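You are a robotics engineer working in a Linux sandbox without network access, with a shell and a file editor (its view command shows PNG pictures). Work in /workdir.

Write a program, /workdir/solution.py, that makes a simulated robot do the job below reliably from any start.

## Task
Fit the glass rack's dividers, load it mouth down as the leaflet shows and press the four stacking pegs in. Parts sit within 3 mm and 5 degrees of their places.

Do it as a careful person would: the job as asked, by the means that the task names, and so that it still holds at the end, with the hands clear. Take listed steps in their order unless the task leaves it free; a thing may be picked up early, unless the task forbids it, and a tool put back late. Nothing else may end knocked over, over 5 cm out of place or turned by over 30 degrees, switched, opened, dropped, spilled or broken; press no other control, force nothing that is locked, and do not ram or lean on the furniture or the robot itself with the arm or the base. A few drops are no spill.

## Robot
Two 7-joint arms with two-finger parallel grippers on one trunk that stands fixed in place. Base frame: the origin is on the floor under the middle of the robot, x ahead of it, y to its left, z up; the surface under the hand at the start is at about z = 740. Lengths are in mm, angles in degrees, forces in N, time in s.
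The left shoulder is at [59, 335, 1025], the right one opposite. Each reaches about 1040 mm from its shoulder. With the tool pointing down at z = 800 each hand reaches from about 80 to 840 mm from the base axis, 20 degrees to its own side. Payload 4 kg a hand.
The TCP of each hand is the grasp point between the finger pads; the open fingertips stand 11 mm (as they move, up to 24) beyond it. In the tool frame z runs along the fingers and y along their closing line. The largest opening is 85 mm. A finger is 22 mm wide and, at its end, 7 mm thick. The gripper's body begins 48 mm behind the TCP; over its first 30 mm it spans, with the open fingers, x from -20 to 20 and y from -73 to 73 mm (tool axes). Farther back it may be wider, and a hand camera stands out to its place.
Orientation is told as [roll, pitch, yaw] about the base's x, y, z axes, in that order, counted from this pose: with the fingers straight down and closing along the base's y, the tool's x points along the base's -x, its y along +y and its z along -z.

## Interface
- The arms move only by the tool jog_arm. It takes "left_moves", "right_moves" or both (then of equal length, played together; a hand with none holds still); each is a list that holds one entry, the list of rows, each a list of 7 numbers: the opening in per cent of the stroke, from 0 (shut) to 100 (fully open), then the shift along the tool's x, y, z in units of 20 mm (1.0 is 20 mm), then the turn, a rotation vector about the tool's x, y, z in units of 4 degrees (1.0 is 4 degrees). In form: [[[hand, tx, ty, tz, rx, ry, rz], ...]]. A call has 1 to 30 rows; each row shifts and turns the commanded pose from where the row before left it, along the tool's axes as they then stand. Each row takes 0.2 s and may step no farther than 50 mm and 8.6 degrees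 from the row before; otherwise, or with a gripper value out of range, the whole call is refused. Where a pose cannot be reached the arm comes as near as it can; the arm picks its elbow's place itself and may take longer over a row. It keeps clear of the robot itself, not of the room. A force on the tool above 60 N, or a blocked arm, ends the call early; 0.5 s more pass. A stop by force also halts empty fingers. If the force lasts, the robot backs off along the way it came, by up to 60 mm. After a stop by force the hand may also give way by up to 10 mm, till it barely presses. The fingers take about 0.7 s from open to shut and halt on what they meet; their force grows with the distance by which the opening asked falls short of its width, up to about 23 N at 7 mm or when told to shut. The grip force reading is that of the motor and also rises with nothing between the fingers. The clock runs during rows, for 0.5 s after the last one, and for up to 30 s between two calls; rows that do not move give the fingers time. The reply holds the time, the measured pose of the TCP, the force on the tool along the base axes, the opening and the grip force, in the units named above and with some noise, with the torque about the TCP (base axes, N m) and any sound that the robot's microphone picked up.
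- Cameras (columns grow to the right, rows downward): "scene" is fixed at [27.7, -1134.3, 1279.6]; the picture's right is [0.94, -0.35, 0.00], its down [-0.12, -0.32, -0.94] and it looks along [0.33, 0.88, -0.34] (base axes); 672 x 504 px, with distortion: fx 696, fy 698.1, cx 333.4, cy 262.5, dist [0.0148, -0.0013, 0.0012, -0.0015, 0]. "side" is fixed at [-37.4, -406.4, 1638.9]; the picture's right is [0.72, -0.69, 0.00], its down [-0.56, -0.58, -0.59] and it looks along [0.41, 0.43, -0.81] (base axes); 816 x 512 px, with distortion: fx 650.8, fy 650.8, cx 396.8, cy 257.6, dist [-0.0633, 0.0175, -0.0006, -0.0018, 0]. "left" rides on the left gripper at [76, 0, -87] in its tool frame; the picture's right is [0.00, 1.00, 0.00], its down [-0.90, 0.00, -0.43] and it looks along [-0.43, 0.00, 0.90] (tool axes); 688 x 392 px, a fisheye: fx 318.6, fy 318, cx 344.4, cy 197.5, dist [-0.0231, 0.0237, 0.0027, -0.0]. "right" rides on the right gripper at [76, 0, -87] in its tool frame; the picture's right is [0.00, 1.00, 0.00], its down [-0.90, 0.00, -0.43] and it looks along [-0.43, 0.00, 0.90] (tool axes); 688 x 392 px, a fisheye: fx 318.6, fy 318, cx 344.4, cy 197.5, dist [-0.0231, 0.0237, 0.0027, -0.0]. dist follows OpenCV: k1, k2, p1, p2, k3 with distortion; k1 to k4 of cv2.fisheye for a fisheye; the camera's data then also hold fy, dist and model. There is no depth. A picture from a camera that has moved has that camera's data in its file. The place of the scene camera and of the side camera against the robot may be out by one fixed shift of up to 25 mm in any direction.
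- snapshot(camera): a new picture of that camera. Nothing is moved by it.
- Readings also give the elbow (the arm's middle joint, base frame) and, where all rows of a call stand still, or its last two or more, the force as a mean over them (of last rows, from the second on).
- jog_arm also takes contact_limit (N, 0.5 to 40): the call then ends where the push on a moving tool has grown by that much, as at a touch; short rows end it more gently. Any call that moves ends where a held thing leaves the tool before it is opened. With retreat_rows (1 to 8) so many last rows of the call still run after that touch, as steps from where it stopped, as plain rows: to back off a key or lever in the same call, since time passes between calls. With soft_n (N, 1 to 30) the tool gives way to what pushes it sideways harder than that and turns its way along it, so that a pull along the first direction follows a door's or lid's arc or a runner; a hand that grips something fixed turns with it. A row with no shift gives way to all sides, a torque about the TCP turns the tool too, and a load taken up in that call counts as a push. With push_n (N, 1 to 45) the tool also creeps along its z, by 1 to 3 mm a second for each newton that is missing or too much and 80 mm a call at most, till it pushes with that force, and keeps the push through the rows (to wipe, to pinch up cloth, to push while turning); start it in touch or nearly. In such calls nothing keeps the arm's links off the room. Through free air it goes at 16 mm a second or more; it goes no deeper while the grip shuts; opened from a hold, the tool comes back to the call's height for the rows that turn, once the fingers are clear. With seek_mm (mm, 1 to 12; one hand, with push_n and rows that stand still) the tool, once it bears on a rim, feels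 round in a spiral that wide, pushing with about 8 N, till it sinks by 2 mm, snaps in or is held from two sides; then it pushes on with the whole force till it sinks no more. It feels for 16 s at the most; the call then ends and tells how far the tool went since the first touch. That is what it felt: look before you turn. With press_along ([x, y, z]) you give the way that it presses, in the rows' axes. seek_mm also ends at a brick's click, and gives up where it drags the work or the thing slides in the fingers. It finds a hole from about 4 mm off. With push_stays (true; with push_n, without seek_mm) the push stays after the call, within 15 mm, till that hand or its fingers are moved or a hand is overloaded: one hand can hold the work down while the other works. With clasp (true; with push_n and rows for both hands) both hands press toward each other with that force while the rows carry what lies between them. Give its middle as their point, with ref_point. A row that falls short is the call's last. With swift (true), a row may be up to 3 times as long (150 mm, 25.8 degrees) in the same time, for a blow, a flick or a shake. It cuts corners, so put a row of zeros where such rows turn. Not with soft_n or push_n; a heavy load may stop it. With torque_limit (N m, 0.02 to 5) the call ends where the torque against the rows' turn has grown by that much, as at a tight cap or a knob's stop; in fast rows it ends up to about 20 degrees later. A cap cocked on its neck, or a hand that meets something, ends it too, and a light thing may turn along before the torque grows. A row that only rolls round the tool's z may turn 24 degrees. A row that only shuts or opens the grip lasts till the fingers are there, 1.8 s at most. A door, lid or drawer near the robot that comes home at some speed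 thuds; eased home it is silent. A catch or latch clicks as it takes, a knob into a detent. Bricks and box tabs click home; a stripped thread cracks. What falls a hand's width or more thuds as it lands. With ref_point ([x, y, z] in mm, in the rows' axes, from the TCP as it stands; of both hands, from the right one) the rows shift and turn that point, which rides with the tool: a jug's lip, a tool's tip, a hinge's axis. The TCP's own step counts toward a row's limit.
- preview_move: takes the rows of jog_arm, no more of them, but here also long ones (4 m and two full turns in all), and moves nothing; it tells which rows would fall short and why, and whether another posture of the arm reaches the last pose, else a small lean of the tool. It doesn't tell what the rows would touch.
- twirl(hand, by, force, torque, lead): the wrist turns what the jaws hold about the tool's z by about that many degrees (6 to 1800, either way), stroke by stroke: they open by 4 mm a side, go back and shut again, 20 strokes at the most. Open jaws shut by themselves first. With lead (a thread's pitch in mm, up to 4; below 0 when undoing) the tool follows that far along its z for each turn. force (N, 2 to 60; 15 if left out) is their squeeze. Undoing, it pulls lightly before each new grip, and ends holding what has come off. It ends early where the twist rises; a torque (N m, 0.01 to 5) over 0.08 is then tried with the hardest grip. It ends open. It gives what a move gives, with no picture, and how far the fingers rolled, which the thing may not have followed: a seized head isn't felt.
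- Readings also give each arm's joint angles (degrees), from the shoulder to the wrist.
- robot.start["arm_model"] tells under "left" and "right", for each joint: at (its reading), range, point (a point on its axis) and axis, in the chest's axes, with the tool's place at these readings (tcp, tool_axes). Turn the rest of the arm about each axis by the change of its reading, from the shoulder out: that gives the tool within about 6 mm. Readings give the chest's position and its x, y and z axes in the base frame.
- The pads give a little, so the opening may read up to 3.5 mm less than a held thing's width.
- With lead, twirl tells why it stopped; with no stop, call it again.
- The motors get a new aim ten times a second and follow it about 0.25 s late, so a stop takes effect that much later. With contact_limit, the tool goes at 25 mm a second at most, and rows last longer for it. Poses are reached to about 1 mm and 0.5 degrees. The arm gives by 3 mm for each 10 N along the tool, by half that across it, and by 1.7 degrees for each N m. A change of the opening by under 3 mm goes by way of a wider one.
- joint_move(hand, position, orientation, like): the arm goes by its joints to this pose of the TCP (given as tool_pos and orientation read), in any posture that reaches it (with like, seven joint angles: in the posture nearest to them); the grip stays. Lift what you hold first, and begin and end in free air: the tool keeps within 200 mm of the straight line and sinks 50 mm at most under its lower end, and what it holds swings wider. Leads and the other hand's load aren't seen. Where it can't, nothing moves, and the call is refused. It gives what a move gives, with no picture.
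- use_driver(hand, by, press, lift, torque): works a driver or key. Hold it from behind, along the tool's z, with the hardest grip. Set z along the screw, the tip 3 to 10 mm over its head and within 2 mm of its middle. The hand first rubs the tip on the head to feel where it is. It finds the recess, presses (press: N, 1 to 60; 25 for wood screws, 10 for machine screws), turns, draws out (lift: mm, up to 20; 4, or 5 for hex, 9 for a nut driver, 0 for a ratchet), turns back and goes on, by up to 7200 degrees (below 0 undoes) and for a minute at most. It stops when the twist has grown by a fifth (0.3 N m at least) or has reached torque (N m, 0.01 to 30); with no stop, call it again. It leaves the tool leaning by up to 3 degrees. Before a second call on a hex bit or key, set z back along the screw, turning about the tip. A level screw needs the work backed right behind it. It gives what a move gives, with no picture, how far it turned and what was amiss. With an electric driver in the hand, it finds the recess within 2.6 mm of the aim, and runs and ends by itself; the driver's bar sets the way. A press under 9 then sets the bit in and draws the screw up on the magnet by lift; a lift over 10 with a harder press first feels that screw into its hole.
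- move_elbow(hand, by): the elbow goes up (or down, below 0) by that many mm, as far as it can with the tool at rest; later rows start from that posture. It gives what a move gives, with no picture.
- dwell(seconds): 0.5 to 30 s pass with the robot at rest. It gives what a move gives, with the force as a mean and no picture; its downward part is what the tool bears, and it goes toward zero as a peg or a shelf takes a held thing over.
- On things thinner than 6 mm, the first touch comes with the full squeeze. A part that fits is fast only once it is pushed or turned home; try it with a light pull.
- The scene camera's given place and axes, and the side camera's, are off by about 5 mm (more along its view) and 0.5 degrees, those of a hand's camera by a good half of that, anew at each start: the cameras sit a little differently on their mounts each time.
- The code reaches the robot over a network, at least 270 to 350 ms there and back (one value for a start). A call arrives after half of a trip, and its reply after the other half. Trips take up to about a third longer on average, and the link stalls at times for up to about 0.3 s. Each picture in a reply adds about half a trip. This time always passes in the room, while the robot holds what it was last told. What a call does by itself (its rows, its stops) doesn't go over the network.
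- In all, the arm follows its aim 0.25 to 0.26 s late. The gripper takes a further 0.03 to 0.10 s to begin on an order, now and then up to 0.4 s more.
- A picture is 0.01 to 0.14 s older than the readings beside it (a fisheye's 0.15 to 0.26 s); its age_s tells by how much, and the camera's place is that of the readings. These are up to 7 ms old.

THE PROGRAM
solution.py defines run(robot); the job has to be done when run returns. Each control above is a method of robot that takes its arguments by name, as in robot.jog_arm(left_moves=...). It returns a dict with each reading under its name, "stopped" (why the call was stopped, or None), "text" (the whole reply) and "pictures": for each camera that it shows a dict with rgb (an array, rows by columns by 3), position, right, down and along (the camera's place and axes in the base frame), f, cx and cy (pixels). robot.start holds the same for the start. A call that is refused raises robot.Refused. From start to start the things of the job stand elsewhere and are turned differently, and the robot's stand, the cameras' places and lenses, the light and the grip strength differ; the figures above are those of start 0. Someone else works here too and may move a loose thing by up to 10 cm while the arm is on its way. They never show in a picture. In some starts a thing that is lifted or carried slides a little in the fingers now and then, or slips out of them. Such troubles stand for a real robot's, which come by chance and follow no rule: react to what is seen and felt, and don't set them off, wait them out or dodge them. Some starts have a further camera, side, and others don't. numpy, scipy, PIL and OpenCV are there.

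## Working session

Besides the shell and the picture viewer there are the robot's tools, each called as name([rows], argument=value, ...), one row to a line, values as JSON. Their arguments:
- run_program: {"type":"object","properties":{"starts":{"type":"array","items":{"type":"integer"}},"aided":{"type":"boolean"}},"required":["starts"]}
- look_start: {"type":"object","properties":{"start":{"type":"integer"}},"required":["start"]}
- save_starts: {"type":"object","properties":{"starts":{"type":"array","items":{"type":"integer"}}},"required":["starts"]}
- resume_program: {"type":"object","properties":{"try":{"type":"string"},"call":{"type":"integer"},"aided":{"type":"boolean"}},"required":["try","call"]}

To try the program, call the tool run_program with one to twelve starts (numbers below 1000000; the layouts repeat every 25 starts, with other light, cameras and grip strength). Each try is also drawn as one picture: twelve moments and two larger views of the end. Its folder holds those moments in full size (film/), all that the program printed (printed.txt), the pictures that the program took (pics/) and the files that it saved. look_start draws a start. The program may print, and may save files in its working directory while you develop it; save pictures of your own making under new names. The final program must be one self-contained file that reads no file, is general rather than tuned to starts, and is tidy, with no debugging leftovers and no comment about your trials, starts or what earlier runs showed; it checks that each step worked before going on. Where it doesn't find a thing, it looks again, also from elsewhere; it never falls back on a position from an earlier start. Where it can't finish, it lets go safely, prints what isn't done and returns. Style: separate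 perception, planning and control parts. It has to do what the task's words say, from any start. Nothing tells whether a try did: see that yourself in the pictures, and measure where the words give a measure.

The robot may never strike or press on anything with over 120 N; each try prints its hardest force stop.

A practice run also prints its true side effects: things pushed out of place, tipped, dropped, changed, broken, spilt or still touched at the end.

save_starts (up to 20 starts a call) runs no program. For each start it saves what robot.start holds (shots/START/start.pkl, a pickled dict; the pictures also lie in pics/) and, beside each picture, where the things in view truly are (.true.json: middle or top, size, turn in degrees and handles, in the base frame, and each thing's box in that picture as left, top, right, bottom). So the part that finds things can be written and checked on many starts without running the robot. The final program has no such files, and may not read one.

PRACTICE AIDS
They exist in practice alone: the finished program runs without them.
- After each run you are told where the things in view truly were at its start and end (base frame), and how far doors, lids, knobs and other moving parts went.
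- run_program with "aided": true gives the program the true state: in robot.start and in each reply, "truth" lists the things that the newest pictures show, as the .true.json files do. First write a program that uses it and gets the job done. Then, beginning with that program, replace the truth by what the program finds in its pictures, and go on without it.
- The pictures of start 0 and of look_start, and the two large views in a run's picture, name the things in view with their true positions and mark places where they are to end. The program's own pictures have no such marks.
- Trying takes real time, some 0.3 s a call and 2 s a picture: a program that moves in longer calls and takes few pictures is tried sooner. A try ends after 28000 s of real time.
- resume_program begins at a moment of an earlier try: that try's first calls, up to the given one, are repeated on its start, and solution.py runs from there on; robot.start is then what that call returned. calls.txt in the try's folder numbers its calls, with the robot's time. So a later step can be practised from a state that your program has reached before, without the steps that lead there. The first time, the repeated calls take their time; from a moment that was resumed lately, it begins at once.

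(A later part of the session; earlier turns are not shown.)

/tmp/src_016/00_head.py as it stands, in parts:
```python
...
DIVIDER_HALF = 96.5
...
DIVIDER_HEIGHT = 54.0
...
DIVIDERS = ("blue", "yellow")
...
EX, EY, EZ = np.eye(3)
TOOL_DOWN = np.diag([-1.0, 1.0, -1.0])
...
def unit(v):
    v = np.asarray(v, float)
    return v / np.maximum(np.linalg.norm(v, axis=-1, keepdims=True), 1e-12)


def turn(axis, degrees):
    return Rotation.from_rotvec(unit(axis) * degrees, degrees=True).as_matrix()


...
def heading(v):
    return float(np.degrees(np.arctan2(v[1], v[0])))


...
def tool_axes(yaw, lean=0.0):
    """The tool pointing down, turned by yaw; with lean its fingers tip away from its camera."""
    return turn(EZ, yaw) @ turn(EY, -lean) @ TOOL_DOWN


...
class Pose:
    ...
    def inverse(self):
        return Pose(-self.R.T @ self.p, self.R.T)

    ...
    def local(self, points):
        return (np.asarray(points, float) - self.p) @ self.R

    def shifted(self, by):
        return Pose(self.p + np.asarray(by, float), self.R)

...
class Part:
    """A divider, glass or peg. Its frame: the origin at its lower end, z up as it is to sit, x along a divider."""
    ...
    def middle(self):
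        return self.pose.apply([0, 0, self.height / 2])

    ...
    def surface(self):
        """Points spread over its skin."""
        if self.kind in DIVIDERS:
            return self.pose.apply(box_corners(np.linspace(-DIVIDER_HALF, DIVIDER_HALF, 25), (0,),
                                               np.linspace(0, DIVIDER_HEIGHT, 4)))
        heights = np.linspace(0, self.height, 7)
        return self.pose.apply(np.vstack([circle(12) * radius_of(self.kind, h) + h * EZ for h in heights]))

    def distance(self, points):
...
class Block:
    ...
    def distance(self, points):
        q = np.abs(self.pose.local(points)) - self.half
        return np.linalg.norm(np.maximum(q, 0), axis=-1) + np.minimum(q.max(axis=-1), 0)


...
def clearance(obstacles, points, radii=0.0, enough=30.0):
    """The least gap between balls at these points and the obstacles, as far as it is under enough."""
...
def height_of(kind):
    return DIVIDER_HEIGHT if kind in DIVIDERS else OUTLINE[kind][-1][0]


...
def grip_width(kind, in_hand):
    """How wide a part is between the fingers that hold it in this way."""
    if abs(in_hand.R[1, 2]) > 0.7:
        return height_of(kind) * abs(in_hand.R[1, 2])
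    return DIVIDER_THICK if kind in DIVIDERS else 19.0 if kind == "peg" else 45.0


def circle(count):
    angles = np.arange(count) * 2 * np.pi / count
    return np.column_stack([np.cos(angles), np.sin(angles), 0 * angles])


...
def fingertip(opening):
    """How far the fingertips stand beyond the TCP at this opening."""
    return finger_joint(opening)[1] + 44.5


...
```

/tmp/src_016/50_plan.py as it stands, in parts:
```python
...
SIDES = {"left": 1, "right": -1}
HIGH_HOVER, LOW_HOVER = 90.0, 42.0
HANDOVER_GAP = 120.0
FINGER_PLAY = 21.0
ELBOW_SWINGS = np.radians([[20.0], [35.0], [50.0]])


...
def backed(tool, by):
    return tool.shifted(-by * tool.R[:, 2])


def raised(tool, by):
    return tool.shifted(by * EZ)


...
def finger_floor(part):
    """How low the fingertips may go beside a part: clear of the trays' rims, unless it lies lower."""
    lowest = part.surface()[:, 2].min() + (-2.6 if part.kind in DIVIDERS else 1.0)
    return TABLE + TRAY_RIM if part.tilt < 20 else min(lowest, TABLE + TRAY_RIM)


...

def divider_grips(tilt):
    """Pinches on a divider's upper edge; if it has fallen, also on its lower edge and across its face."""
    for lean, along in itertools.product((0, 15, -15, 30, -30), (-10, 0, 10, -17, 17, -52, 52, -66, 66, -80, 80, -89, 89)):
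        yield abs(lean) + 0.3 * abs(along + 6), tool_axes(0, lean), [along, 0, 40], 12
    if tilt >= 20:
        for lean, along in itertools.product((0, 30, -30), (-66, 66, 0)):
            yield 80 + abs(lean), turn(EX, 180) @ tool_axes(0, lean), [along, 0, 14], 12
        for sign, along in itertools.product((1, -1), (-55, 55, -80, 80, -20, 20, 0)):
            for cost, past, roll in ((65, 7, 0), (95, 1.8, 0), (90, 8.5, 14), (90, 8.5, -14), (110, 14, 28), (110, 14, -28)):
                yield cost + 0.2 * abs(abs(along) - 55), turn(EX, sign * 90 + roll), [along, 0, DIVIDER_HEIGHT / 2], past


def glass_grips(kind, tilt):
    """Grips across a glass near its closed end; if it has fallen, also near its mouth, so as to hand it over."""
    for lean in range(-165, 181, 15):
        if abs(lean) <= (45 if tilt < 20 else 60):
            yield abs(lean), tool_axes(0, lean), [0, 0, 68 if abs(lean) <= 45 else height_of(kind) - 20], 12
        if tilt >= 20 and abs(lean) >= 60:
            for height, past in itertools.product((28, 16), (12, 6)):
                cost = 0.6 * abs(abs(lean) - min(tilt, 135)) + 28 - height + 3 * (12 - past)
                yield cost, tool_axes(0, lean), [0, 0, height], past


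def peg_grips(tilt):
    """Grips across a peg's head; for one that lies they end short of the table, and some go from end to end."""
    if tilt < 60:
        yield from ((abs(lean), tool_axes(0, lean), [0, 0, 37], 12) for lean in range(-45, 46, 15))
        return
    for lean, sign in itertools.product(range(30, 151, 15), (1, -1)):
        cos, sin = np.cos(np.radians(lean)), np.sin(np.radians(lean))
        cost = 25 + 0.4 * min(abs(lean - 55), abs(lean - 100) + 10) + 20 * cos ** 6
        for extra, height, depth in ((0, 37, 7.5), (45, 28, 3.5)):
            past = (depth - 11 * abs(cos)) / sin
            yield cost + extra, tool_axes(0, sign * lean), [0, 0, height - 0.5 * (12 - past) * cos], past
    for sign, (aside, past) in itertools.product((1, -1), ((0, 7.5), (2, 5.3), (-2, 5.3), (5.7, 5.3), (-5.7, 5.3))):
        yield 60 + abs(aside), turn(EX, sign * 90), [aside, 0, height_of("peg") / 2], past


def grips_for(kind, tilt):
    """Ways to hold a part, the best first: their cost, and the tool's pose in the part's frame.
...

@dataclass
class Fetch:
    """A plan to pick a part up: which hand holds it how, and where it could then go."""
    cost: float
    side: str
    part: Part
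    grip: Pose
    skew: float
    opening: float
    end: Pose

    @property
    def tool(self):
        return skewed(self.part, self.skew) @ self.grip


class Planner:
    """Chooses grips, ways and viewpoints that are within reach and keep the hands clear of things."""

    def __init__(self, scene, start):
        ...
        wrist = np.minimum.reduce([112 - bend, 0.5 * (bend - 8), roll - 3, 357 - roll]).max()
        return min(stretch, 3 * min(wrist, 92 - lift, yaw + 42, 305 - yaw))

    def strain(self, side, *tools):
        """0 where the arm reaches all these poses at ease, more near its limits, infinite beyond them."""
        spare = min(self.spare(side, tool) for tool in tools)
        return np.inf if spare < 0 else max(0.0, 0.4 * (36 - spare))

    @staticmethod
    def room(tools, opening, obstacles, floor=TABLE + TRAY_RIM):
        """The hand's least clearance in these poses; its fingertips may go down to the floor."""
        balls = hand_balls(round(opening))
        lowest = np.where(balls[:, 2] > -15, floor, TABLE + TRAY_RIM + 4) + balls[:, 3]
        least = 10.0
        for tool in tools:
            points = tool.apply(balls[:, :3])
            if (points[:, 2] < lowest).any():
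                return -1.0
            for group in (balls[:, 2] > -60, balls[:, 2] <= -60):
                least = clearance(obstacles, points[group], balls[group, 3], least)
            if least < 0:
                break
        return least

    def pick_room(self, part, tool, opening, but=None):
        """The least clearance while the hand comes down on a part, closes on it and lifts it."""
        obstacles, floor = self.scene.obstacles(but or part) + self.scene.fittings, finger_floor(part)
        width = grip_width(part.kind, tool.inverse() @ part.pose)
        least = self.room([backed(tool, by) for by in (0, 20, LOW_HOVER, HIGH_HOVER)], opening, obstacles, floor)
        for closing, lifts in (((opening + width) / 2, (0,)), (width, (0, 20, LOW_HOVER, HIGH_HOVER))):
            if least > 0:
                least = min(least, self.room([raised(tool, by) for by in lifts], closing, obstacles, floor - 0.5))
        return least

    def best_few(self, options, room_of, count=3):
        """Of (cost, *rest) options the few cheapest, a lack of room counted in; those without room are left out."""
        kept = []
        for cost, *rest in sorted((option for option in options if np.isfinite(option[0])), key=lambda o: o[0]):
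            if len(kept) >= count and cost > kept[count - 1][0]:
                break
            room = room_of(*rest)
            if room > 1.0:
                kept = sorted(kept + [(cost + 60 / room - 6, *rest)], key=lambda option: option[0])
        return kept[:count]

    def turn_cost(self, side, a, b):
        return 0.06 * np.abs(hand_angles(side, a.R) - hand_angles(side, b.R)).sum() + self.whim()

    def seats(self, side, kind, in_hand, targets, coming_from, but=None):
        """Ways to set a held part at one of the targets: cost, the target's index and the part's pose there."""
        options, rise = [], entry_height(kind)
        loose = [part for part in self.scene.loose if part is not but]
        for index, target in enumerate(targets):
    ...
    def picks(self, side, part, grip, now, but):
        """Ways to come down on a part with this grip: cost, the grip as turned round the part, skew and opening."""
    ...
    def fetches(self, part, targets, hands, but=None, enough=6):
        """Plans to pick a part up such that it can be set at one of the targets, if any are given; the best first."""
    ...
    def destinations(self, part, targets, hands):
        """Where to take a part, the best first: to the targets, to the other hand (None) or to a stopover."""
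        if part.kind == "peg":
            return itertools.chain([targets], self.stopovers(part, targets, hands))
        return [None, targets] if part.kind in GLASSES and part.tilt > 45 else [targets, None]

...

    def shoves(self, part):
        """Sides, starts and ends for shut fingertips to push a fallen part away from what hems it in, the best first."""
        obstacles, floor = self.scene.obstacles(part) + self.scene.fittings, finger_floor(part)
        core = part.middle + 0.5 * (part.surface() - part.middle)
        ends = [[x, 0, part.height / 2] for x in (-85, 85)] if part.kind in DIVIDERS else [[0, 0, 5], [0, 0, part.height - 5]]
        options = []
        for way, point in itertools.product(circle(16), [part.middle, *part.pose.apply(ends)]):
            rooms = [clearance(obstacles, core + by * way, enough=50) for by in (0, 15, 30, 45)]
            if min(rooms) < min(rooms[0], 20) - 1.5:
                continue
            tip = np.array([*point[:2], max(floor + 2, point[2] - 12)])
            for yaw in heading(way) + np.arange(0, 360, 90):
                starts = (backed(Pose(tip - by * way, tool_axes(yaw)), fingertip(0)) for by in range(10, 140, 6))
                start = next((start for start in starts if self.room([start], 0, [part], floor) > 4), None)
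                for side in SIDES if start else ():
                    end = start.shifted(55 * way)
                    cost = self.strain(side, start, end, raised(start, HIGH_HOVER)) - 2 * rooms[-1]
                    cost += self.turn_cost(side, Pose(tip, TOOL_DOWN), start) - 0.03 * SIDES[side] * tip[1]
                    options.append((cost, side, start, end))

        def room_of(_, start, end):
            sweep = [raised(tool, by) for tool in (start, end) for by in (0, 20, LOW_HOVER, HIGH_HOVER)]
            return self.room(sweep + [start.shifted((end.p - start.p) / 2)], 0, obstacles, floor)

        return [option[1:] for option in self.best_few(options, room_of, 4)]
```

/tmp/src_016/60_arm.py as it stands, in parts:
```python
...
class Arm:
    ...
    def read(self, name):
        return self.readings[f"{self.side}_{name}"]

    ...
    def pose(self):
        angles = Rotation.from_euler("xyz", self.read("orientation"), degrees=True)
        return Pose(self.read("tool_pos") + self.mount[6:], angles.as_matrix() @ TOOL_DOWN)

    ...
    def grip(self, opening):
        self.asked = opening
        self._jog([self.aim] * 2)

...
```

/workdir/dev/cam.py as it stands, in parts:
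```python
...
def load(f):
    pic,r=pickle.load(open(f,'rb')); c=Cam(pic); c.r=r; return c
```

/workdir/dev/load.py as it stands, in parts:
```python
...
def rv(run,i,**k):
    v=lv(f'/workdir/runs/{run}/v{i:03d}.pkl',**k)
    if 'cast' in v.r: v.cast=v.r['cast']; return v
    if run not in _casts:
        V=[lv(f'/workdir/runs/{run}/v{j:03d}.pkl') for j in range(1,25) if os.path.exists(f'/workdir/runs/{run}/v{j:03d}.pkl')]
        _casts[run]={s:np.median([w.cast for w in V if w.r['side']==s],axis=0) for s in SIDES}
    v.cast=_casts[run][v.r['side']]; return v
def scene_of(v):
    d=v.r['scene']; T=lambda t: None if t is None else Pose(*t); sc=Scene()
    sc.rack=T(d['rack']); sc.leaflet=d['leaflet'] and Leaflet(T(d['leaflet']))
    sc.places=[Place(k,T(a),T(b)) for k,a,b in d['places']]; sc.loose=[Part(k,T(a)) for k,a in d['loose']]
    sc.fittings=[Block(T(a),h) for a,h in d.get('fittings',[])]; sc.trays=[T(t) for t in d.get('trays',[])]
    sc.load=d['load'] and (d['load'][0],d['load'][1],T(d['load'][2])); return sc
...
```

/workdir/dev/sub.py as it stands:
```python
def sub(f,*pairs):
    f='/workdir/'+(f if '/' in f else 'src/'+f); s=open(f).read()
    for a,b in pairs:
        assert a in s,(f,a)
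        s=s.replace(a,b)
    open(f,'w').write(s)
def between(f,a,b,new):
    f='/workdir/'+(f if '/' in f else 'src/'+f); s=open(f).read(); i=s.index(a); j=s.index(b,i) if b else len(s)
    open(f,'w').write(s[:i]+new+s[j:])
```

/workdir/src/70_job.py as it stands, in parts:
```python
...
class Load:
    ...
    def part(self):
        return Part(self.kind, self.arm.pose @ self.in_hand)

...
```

```bash
cd /workdir; python3 - <<'E'
exec(open('dev/sub.py').read())
between('50_plan.py','def divider_grips(tilt):','def glass_grips(','''def divider_grips(tilt):
    """Pinches on a divider's upper edge; if it has fallen, also on its lower edge and across its face."""
    for lean, along, way in itertools.product((0, 15, -15, 30, -30), (0, 10, 17, 52, 66, 80, 89), (-1, 1)):
        if along or way > 0:
            yield abs(lean) + 0.3 * abs(way * along + 6), tool_axes(0, lean), [way * along, 0, 40], 12
    if tilt < 20:
        return
    for lean, along in itertools.product((0, 30, -30), (-66, 66, 0)):
        yield 80 + abs(lean), turn(EX, 180) @ tool_axes(0, lean), [along, 0, 14], 12
    spots = ((55, 0), (80, 0), (20, 0), (68, 0), (84, 0), (89, 0), (78, 20), (86, 20))
    depths = ((65, 7, 0), (95, 1.8, 0), (90, 8.5, 14), (90, 8.5, -14), (110, 14, 28), (110, 14, -28))
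    for face, way, (along, lean), (cost, past, roll) in itertools.product((1, -1), (1, -1), spots, depths):
        axes = turn(EX, face * 90 + roll) @ turn(EY, -way * lean)
        yield cost + 0.2 * abs(along - 55) + 0.5 * lean, axes, [way * along, 0, DIVIDER_HEIGHT / 2], past


''')
sub('50_plan.py',('''    """Grips across a peg's head; for one that lies they end short of the table, and some go from end to end."""
    if tilt < 60:
        yield from ((abs(lean), tool_axes(0, lean), [0, 0, 37], 12) for lean in range(-45, 46, 15))
        return
''','''    """Grips across a peg's head; for one that has fallen they end short of the table, and some go from end to end."""
    if tilt < 60:
        yield from ((abs(lean), tool_axes(0, lean), [0, 0, 37], 12) for lean in range(-45, 46, 15))
    if tilt < 20:
        return
'''))
between('50_plan.py','    def shoves(self, part):',None,'''    @staticmethod
    def free_run(part, way, obstacles):
        """How far a part can slide in a direction before it meets something, up to SHOVE mm."""
        steps = np.arange(0, SHOVE + 5, 2.0)
        points = part.surface() + steps[:, None, None] * way
        gaps = np.array([obstacle.distance(points).min(axis=1) for obstacle in obstacles])
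        blocked = np.any(gaps < np.minimum(gaps[:, :1], 0) - 1, axis=0)
        return steps[blocked.argmax() if blocked.any() else -1] - 4

    def shoves(self, part):
        """Sides, starts and ends for shut fingertips to push a fallen part out into the open, the best first."""
        obstacles, floor = self.scene.obstacles(part) + self.scene.fittings, finger_floor(part)
        core = part.middle + 0.5 * (part.surface() - part.middle)
        lengthwise = part.pose.R[:, 0] if part.kind in DIVIDERS else part.axis
        reach = DIVIDER_HALF - 10 if part.kind in DIVIDERS else part.height / 2 - 5
        options = []
        for way in circle(16) @ turn(EZ, heading(lengthwise)).T:
            run = self.free_run(part, way, obstacles)
            gain = 0.3 * run + 2 * clearance(obstacles, core + run * way, enough=50)
            for along, depth, yaw in itertools.product((0, reach, -reach), (12, 0), range(0, 360, 90)) if run > 9 else ():
                point = part.middle + along * lengthwise
                tip = np.array([*point[:2], max(floor + 2, point[2] - depth)])
                starts = (Pose(tip - by * way, tool_axes(heading(way) + yaw)) for by in range(10, 140, 4))
                starts = (backed(start, fingertip(0)) for start in starts)
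                start = next((start for start in starts if self.room([start], 0, [part], floor) > 4), None)
                for side in SIDES if start else ():
                    end = start.shifted((run + 5) * way)
                    cost = self.strain(side, start, end, raised(start, HIGH_HOVER)) - gain - 0.5 * depth
                    cost += self.turn_cost(side, Pose(tip, TOOL_DOWN), start) - 0.03 * SIDES[side] * tip[1]
                    options.append((cost, side, start, end))

        def room_of(_, start, end):
            sweep = [raised(tool, by) for tool in (start, end) for by in (0, 20, LOW_HOVER, HIGH_HOVER)]
            return self.room(sweep + [start.shifted((end.p - start.p) / 2)], 0, obstacles, floor)

        return [option[1:] for option in self.best_few(options, room_of, 4)]
''')
sub('50_plan.py',("FINGER_PLAY = 21.0\n","FINGER_PLAY = 21.0\nSHOVE = 50.0\n"))
E
ls /tmp/sc*.pkl; grep -n "EXAMINED" -A4 runs/019_start38/log.txt | grep "look v" | head -3;  grep -n "SHOVES" -B8 runs/019_start38/log.txt | grep "look v" | head -2; grep -n "SHOVES" -B8 runs/019_start39/log.txt | grep "look v" | head -1
```

```text
/tmp/sc50.pkl
/tmp/sc51.pkl
/tmp/sc53.pkl
/tmp/sc54.pkl
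/tmp/sc55.pkl
/tmp/sc56.pkl
/tmp/sc57.pkl
/tmp/sc58.pkl
/tmp/sc59.pkl
/tmp/sc60.pkl
/tmp/sc61.pkl
130-     look v035 left [497.5  94.9 889.1] call 149
131-     look v036 right [319.5 -17.  960.1] call 150
586-     look v125 left [ 570.8 -148.9  927.2] call 552
```

```bash
cd /workdir; cat > dev/hem.py <<'E'
# offline: can a fallen part be had, directly or after shoves?
exec(open('/workdir/dev/load.py').read())
HANDS={s:Pose(np.array([445.,450*g,1030]),tool_axes(0)) for s,g in SIDES.items()}
def start_of(L): return pickle.load(open(f'/workdir/shots/{L if L<12 else 0}/start.pkl','rb'))
def solve(S,part,L,tag=''):
    P=Planner(S,start_of(L)); tg=[S.rack@pl.pose for pl in S.places if pl.kind==part.kind and not pl.filled]; out=[]; t=time.time()
    for k in range(4):
        P.daring=8.0*k
        for g in P.destinations(part,tg,HANDS):
            f=P.fetches(part,g,HANDS)
            if f:
                print(tag,part.kind,part.middle.round(),'t%.0f'%part.tilt,out,'GRIP',len(f),'cost %.0f'%f[0].cost,f[0].grip.p.round(),'direct' if g is tg else 'relay','%.0fs'%(time.time()-t),flush=True); return True
        sh=P.shoves(part)
        if not sh: break
        d=sh[0][2].p-sh[0][1].p; d[2]=0; d=unit(d)*(np.linalg.norm(d)-5 if np.linalg.norm(sh[0][1].p[2]+24-part.surface()[:,2].max()-48)>0 else 0); out.append(d[:2].round().tolist()); part.pose=part.pose.shifted(d)
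    print(tag,part.kind,part.middle.round(),'t%.0f'%part.tilt,out,'NONE','%.0fs'%(time.time()-t),flush=True); return False
E
cat > /tmp/a.py <<'E'
exec(open('/workdir/dev/hem.py').read())
S=scene_of(rv('019_start38',35)); part=next(p for p in S.loose if p.tilt>30); solve(S,part,13)
S=scene_of(rv('019_start39',125)); part=next(p for p in S.loose if p.tilt>30); solve(S,part,14)
rng=np.random.default_rng(0)
for L in (0,1,3,4,5,6,7,8,9,10,11):
  for rep in range(2):
    S=pickle.load(open(f'/tmp/sc{50+L}.pkl','rb')); tray=S.trays[0]
    old=min((p for p in S.loose if p.kind=='blue'),key=lambda p:tray.local(p.middle)[0]); S.loose.remove(old)
    sg=rng.choice([-1,1]); x0=tray.local(old.middle)[0]; y=rng.uniform(-32,5)*np.sign(tray.R[1,1])
    ax=np.array([-sg*0.89,0,0.455]); R=np.column_stack([EY,np.cross(ax,EY),ax])
    part=Part('blue',tray@Pose(np.array([x0+sg*46,y,5.5]),R),1.0); S.loose.append(part)
    solve(S,part,L,'L%d y%.0f'%(L,y))
E
python3 /tmp/a.py
```

```text
 blue [557. 374. 758.] t63 [[4.0, 9.0], [-0.0, -12.0]] GRIP 4 cost 152 [-84.  -7.  31.] relay 7s
 peg [408.  86. 761.] t52 [] GRIP 44 cost 79 [ -5. -18.  41.] direct 3s
L0 y-22 blue [446. 262. 758.] t63 [[4.0, 9.0], [-0.0, -20.0], [0.0, 50.0], [-0.0, -50.0]] NONE 13s
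L0 y-30 blue [446. 262. 758.] t63 [[4.0, 9.0], [-0.0, -12.0]] GRIP 8 cost 165 [-84.  -7.  31.] relay 9s
L1 y-2 blue [546. 347. 758.] t63 [[-4.0, 9.0], [1.0, 26.0]] GRIP 4 cost 142 [84.  7. 31.] relay 8s
L1 y2 blue [546. 346. 758.] t63 [[-4.0, 9.0], [0.0, 22.0]] GRIP 4 cost 146 [84.  7. 31.] relay 8s
L3 y-5 blue [509. 357. 758.] t63 [[4.0, 9.0], [-1.0, -36.0], [-12.0, 32.0], [12.0, -0.0]] NONE 11s
L3 y-12 blue [509. 324. 758.] t63 [[4.0, 9.0], [-1.0, -30.0], [2.0, 50.0], [-2.0, -50.0]] NONE 11s
L4 y-2 blue [596. 229. 758.] t63 [[5.0, 11.0], [0.0, 24.0]] GRIP 4 cost 180 [84. -7. 31.] relay 7s
L4 y-32 blue [596. 225. 758.] t63 [[5.0, 11.0], [0.0, 50.0]] GRIP 4 cost 163 [89. -7. 31.] relay 8s
L5 y-31 blue [557. 242. 758.] t63 [[-4.0, 9.0], [-0.0, -10.0], [15.0, 33.0], [-13.0, -12.0]] NONE 13s
L5 y-5 blue [609. 220. 758.] t63 [[6.0, 13.0], [1.0, 24.0], [-1.0, -50.0], [-0.0, -14.0]] NONE 10s
L6 y-0 blue [546. 313. 758.] t63 [[5.0, 11.0], [-0.0, -44.0], [0.0, 50.0], [-0.0, -50.0]] NONE 10s
L6 y-12 blue [493. 379. 758.] t63 [[-5.0, 11.0], [-0.0, -32.0], [0.0, 50.0], [0.0, 16.0]] NONE 10s
L7 y-16 blue [497. 247. 758.] t63 [[-5.0, 11.0], [0.0, 18.0], [13.0, -13.0], [-10.0, 0.0]] NONE 13s
L7 y-31 blue [496. 248. 758.] t63 [[-5.0, 11.0], [-0.0, -12.0], [14.0, 33.0], [-12.0, 0.0]] NONE 14s
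L8 y-7 blue [494. 428. 758.] t63 [[-4.0, 9.0], [0.0, -34.0], [-0.0, 50.0], [-0.0, 14.0]] NONE 9s
L8 y-8 blue [494. 429. 758.] t63 [[-4.0, 9.0], [0.0, -34.0], [-0.0, 50.0], [-0.0, 16.0]] NONE 9s
L9 y-18 blue [546. 345. 758.] t63 [[-4.0, 9.0], [-0.0, -24.0], [14.0, 33.0], [-12.0, 0.0]] NONE 10s
L9 y5 blue [598. 313. 758.] t63 [[5.0, 13.0], [-0.0, -50.0], [0.0, 50.0], [-0.0, -50.0]] NONE 9s
L10 y-7 blue [553. 254. 758.] t63 [[5.0, 11.0], [-0.0, -36.0], [1.0, 50.0], [-1.0, -50.0]] NONE 10s
L10 y-8 blue [553. 253. 758.] t63 [[5.0, 11.0], [-0.0, -36.0]] GRIP 8 cost 180 [-84.  -7.  31.] relay 7s
L11 y-18 blue [603. 266. 758.] t63 [[6.0, 13.0], [-0.0, -28.0]] GRIP 4 cost 182 [-84.  -7.  31.] relay 7s
L11 y-27 blue [603. 302. 758.] t63 [[6.0, 13.0], [-0.0, -18.0], [-13.0, 6.0], [13.0, 29.0]] NONE 9s
```

```bash
cd /workdir; cat > /tmp/a.py <<'E'
exec(open('/workdir/dev/hem.py').read())
for L in (0,3,6,7,9):
  for sg in (1,-1):
    S=pickle.load(open(f'/tmp/sc{50+L}.pkl','rb')); tray=S.trays[0]
    old=min((p for p in S.loose if p.kind=='blue'),key=lambda p:tray.local(p.middle)[0]); S.loose.remove(old)
    x0=tray.local(old.middle)[0]; P=Planner(S,start_of(L))
    for y in (-32,32):
        ax=np.array([-sg*0.89,0,0.455]); R=np.column_stack([EY,np.cross(ax,EY),ax])
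        part=Part('blue',tray@Pose(np.array([x0+sg*46,y,5.5]),R),1.0); S.loose.append(part)
        res=[]
        for face,al,lean,(past,roll),flip in itertools.product((1,-1),(72,76,80,84,88),(0,10,20,30,40),((7,0),(1.8,0),(8.5,14),(8.5,-14),(14,28),(14,-28),(12,28),(12,-28)),(0,180)):
            way=np.sign(y); g=Pose(np.array([way*al,0,27.]),turn(EX,face*90+roll)@turn(EY,-way*lean)@turn(EZ,flip)); w=grip_width('blue',g.inverse()); g=backed(g,fingertip(w)-past); tool=part.pose@g
            if tool.R[2,2]>-0.45: continue
            res.append((round(P.pick_room(part,tool,w+6),1),al,lean,past,roll*face,flip))
        res.sort(reverse=True); print(L,sg,y,res[:4]); S.loose.remove(part)
E
python3 /tmp/a.py | sed 's/np.float64//g; s/np.int64//g'
```

```text
0 1 -32 [(5.0, 84, 10, 12, 28, 180), (5.0, 84, 10, 12, 28, 0), (1.0, 88, 10, 12, 28, 180), (1.0, 88, 10, 12, 28, 0)]
0 1 32 [(4.8, 84, 10, 12, 28, 180), (4.8, 84, 10, 12, 28, 0), (1.0, 88, 10, 12, 28, 180), (1.0, 88, 10, 12, 28, 0)]
0 -1 -32 [(4.1, 84, 10, 12, 28, 180), (4.1, 84, 10, 12, 28, 0), (1.0, 88, 10, 12, 28, 180), (1.0, 88, 10, 12, 28, 0)]
0 -1 32 [(5.0, 84, 10, 12, 28, 180), (5.0, 84, 10, 12, 28, 0), (1.8, 80, 10, 12, 28, 180), (1.8, 80, 10, 12, 28, 0)]
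3 1 -32 [(4.3, 84, 10, 12, 28, 180), (4.3, 84, 10, 12, 28, 0), (1.0, 88, 10, 12, 28, 180), (1.0, 88, 10, 12, 28, 0)]
3 1 32 [(1.0, 88, 10, 12, 28, 180), (1.0, 88, 10, 12, 28, 0), (0.4, 84, 10, 12, 28, 180), (0.4, 84, 10, 12, 28, 0)]
3 -1 -32 [(4.1, 84, 10, 12, 28, 180), (4.1, 84, 10, 12, 28, 0), (1.0, 88, 10, 12, 28, 180), (1.0, 88, 10, 12, 28, 0)]
3 -1 32 [(-1.0, 88, 40, 14, 28, 180), (-1.0, 88, 40, 14, 28, 0), (-1.0, 88, 40, 12, 28, 180), (-1.0, 88, 40, 12, 28, 0)]
6 1 -32 [(4.1, 84, 10, 12, 28, 180), (4.1, 84, 10, 12, 28, 0), (1.0, 88, 10, 12, 28, 180), (1.0, 88, 10, 12, 28, 0)]
6 1 32 [(5.0, 84, 10, 12, 28, 180), (5.0, 84, 10, 12, 28, 0), (1.7, 80, 10, 12, 28, 180), (1.7, 80, 10, 12, 28, 0)]
6 -1 -32 [(4.0, 84, 10, 12, 28, 180), (4.0, 84, 10, 12, 28, 0), (1.0, 88, 10, 12, 28, 180), (1.0, 88, 10, 12, 28, 0)]
6 -1 32 [(5.0, 84, 10, 12, 28, 180), (5.0, 84, 10, 12, 28, 0), (1.9, 80, 10, 12, 28, 180), (1.9, 80, 10, 12, 28, 0)]
7 1 -32 [(4.5, 84, 10, 12, 28, 180), (4.5, 84, 10, 12, 28, 0), (1.0, 88, 10, 12, 28, 180), (1.0, 88, 10, 12, 28, 0)]
7 1 32 [(-1.0, 88, 40, 14, 28, 180), (-1.0, 88, 40, 14, 28, 0), (-1.0, 88, 40, 12, 28, 180), (-1.0, 88, 40, 12, 28, 0)]
7 -1 -32 [(4.2, 84, 10, 12, 28, 180), (4.2, 84, 10, 12, 28, 0), (1.0, 88, 10, 12, 28, 180), (1.0, 88, 10, 12, 28, 0)]
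7 -1 32 [(-0.6, 84, 0, 12, 28, 0), (-0.7, 84, 0, 14, 28, 0), (-1.0, 88, 40, 14, 28, 180), (-1.0, 88, 40, 14, 28, 0)]
9 1 -32 [(5.0, 84, 10, 12, 28, 180), (5.0, 84, 10, 12, 28, 0), (1.2, 80, 10, 12, 28, 180), (1.2, 80, 10, 12, 28, 0)]
9 1 32 [(4.7, 84, 10, 12, 28, 180), (4.7, 84, 10, 12, 28, 0), (1.0, 88, 10, 12, 28, 180), (1.0, 88, 10, 12, 28, 0)]
9 -1 -32 [(4.8, 84, 10, 12, 28, 180), (4.8, 84, 10, 12, 28, 0), (1.0, 88, 10, 12, 28, 180), (1.0, 88, 10, 12, 28, 0)]
9 -1 32 [(5.0, 84, 10, 12, 28, 180), (5.0, 84, 10, 12, 28, 0), (1.0, 88, 10, 12, 28, 180), (1.0, 88, 10, 12, 28, 0)]
```

```bash
cd /workdir; python3 - <<'E'
exec(open('dev/sub.py').read())
sub('50_plan.py',('''    spots = ((55, 0), (80, 0), (20, 0), (68, 0), (84, 0), (89, 0), (78, 20), (86, 20))
''','''    spots = [(along, 0) for along in (20, 55, 68, 80, 89)] + [(along, 7) for along in range(78, 97, 3)]
'''),('''        axes = turn(EX, face * 90 + roll) @ turn(EY, -way * lean)
        yield cost + 0.2 * abs(along - 55) + 0.5 * lean, axes, [way * along, 0, DIVIDER_HEIGHT / 2], past
''','''        axes, point = turn(EX, face * 90 + roll) @ turn(EY, -way * lean), [way * along, 0, DIVIDER_HEIGHT / 2]
        yield cost + 0.2 * abs(along - 55) + lean, axes, point, past - 0.1 * lean
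'''))
between('50_plan.py','    def shoves(self, part):',None,'''    def shoves_toward(self, part, way, run, obstacles):
        """Ways for shut fingertips to push a part so far in this direction: cost, side, start and end."""
        options, floor = [], finger_floor(part)
        reach = DIVIDER_HALF - 10 if part.kind in DIVIDERS else part.height / 2 - 5
        for along, depth, yaw in itertools.product((0, reach, -reach), (12, 0), heading(way) + np.arange(0, 360, 90)):
            point = part.middle + along * part.lengthwise
            tip = Pose(np.array([*point[:2], max(floor + 2, point[2] - depth)]), tool_axes(yaw))
            starts = (backed(tip, fingertip(0)).shifted(-by * way) for by in range(10, 140, 3))
            start = next((start for start in starts if self.room([start], 0, [part], floor) > 4), None)
            for side in SIDES if start else ():
                end = start.shifted((run + 6) * way)
                cost = self.strain(side, start, end, raised(start, HIGH_HOVER)) - 0.03 * SIDES[side] * point[1]
                cost += self.turn_cost(side, Pose(point, TOOL_DOWN), start) - 0.5 * depth
                options.append((cost + 0.3 * abs(np.cross(way, point - part.middle)[2]), side, start, end))

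        def room_of(_, start, end):
            sweep = [raised(tool, by) for tool in (start, end) for by in (0, 20, LOW_HOVER, HIGH_HOVER)]
            return self.room(sweep + [start.shifted((end.p - start.p) / 2)], 0, obstacles, floor)

        return self.best_few(options, room_of, 2)

    def shoves(self, part):
        """Sides, starts and ends for pushing a fallen part out to where it can be gripped, the best first."""
        options, obstacles = [], self.scene.obstacles(part) + self.scene.fittings
        for way in circle(16) @ turn(EZ, heading(part.lengthwise)).T:
            run = free_run(part, way, obstacles)
            pushes = self.shoves_toward(part, way, run, obstacles) if run > 9 else []
            moved = Part(part.kind, part.pose.shifted(run * way))
            freed = bool(pushes) and any(self.picks(side, moved, grip, pushes[0][2], part)
                                         for (_, grip), side in itertools.product(grips_for(part.kind, part.tilt), SIDES))
            options += [(cost - 60 * freed - 0.5 * run, *rest) for cost, *rest in pushes]
        return [option[1:] for option in sorted(options, key=lambda option: option[0])[:4]]
''')
between('50_plan.py','    @staticmethod\n    def free_run','    def shoves_toward','')
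sub('50_plan.py',('''@dataclass
class Fetch:''','''def free_run(part, way, obstacles):
    """How far a part can slide in a direction before it meets something, up to SHOVE mm."""
    steps = np.arange(0, SHOVE + 5, 2.0)
    points = part.surface() + steps[:, None, None] * way
    gaps = np.array([obstacle.distance(points).min(axis=1) for obstacle in obstacles])
    blocked = np.any(gaps < np.minimum(gaps[:, :1], 0) - 1, axis=0)
    return steps[blocked.argmax() if blocked.any() else -1] - 4


@dataclass
class Fetch:'''))
sub('00_head.py',('''    @property
    def height(self):
        return height_of(self.kind)
''','''    @property
    def lengthwise(self):
        return self.pose.R[:, 0] if self.kind in DIVIDERS else self.axis

    @property
    def height(self):
        return height_of(self.kind)
'''))
sub('dev/hem.py',("(np.linalg.norm(d)-5 if np.linalg.norm(sh[0][1].p[2]+24-part.surface()[:,2].max()-48)>0 else 0)","(np.linalg.norm(d)-6)"))
E
cat > /tmp/a.py <<'E'
exec(open('/workdir/dev/hem.py').read())
S=scene_of(rv('019_start38',35)); part=next(p for p in S.loose if p.tilt>30); solve(S,part,13)
rng=np.random.default_rng(0)
for L in (0,1,3,4,5,6,7,8,9,10,11):
  for rep in range(2):
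    S=pickle.load(open(f'/tmp/sc{50+L}.pkl','rb')); tray=S.trays[0]
    old=min((p for p in S.loose if p.kind=='blue'),key=lambda p:tray.local(p.middle)[0]); S.loose.remove(old)
    sg=rng.choice([-1,1]); x0=tray.local(old.middle)[0]; y=rng.uniform(-32,5)*np.sign(tray.R[1,1])
    ax=np.array([-sg*0.89,0,0.455]); R=np.column_stack([EY,np.cross(ax,EY),ax])
    part=Part('blue',tray@Pose(np.array([x0+sg*46,y,5.5]),R),1.0); S.loose.append(part)
    solve(S,part,L,'L%d y%.0f'%(L,y))
E
python3 /tmp/a.py
```

```text
 blue [553. 377. 758.] t63 [] GRIP 8 cost 145 [-88.  -7.  31.] relay 2s
L0 y-22 blue [442. 273. 758.] t63 [] GRIP 16 cost 150 [-97.  -7.  31.] relay 3s
L0 y-30 blue [442. 265. 758.] t63 [] GRIP 16 cost 144 [-88.  -7.  31.] relay 3s
L1 y-2 blue [549. 281. 758.] t63 [[-1.0, -30.0]] GRIP 16 cost 156 [-85.   7.  31.] relay 12s
L1 y2 blue [549. 281. 758.] t63 [[-1.0, -34.0]] GRIP 16 cost 154 [-85.   7.  31.] relay 12s
L3 y-5 blue [505. 324. 758.] t63 [[-1.0, -28.0]] GRIP 8 cost 145 [-85.  -7.  31.] relay 11s
L3 y-12 blue [505. 325. 758.] t63 [[-1.0, -20.0]] GRIP 16 cost 153 [-85.  -7.  31.] relay 12s
L4 y-2 blue [591. 164. 758.] t63 [[-0.0, -30.0]] GRIP 16 cost 144 [-85.  -7.  31.] relay 12s
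L4 y-32 blue [591. 163. 758.] t63 [] GRIP 16 cost 140 [-85.  -7.  31.] relay 3s
L5 y-31 blue [560. 223. 758.] t63 [] GRIP 16 cost 146 [-88.   7.  31.] relay 3s
L5 y-5 blue [604. 219. 758.] t63 [[-1.0, -28.0]] GRIP 8 cost 143 [-85.  -7.  31.] relay 11s
L6 y-0 blue [542. 314. 758.] t63 [[-0.0, -32.0]] GRIP 16 cost 149 [-85.  -7.  31.] relay 11s
L6 y-12 blue [498. 378. 758.] t63 [[0.0, 44.0]] GRIP 10 cost 152 [85.  7. 31.] relay 13s
L7 y-16 blue [494. 219. 758.] t63 [[-5.0, -11.0]] GRIP 8 cost 145 [-91.   7.  31.] relay 17s
L7 y-31 blue [498. 216. 758.] t63 [] GRIP 16 cost 148 [-88.   7.  31.] relay 4s
L8 y-7 blue [498. 363. 758.] t63 [[0.0, -26.0]] GRIP 4 cost 144 [-85.   7.  31.] relay 12s
L8 y-8 blue [498. 364. 758.] t63 [[0.0, -24.0]] GRIP 8 cost 151 [-85.   7.  31.] relay 12s
L9 y-18 blue [548. 377. 758.] t63 [[0.0, 50.0]] GRIP 8 cost 147 [85.  7. 31.] relay 13s
L9 y5 blue [592. 312. 758.] t63 [[-0.0, -38.0]] GRIP 8 cost 145 [-85.  -7.  31.] relay 10s
L10 y-7 blue [548. 253. 758.] t63 [[-0.0, -26.0]] GRIP 24 cost 140 [-85.  -7.  31.] relay 12s
L10 y-8 blue [548. 254. 758.] t63 [[-0.0, -24.0]] GRIP 16 cost 141 [-85.  -7.  31.] relay 13s
L11 y-18 blue [598. 282. 758.] t63 [] GRIP 4 cost 172 [-97.  -7.  31.] relay 2s
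L11 y-27 blue [597. 272. 758.] t63 [] GRIP 8 cost 141 [-91.  -7.  31.] relay 2s
```

```bash
cd /workdir && cat dev/build.sh && wc -l src/*.py && dev/build.sh debug && wc -l solution.py && ls runs | tail -5
```

```text
#!/bin/bash
# build.sh            -> clean solution ; build.sh debug [extra.py] -> with logging
cd /workdir
if [ "$1" = debug ]; then cat src/*.py dev/debug.py $2 > solution.py; else cat src/*.py > solution.py; fi
python3 -c "import ast;ast.parse(open('/workdir/solution.py').read())"
   336 src/00_head.py
   159 src/10_camera.py
   193 src/20_rack.py
   373 src/30_parts.py
    68 src/35_leaflet.py
   172 src/40_scene.py
   474 src/50_plan.py
   192 src/60_arm.py
   605 src/70_job.py
  2572 total
2654 solution.py
019_start38
019_start39
019_start40
019_start41
019_start42
```

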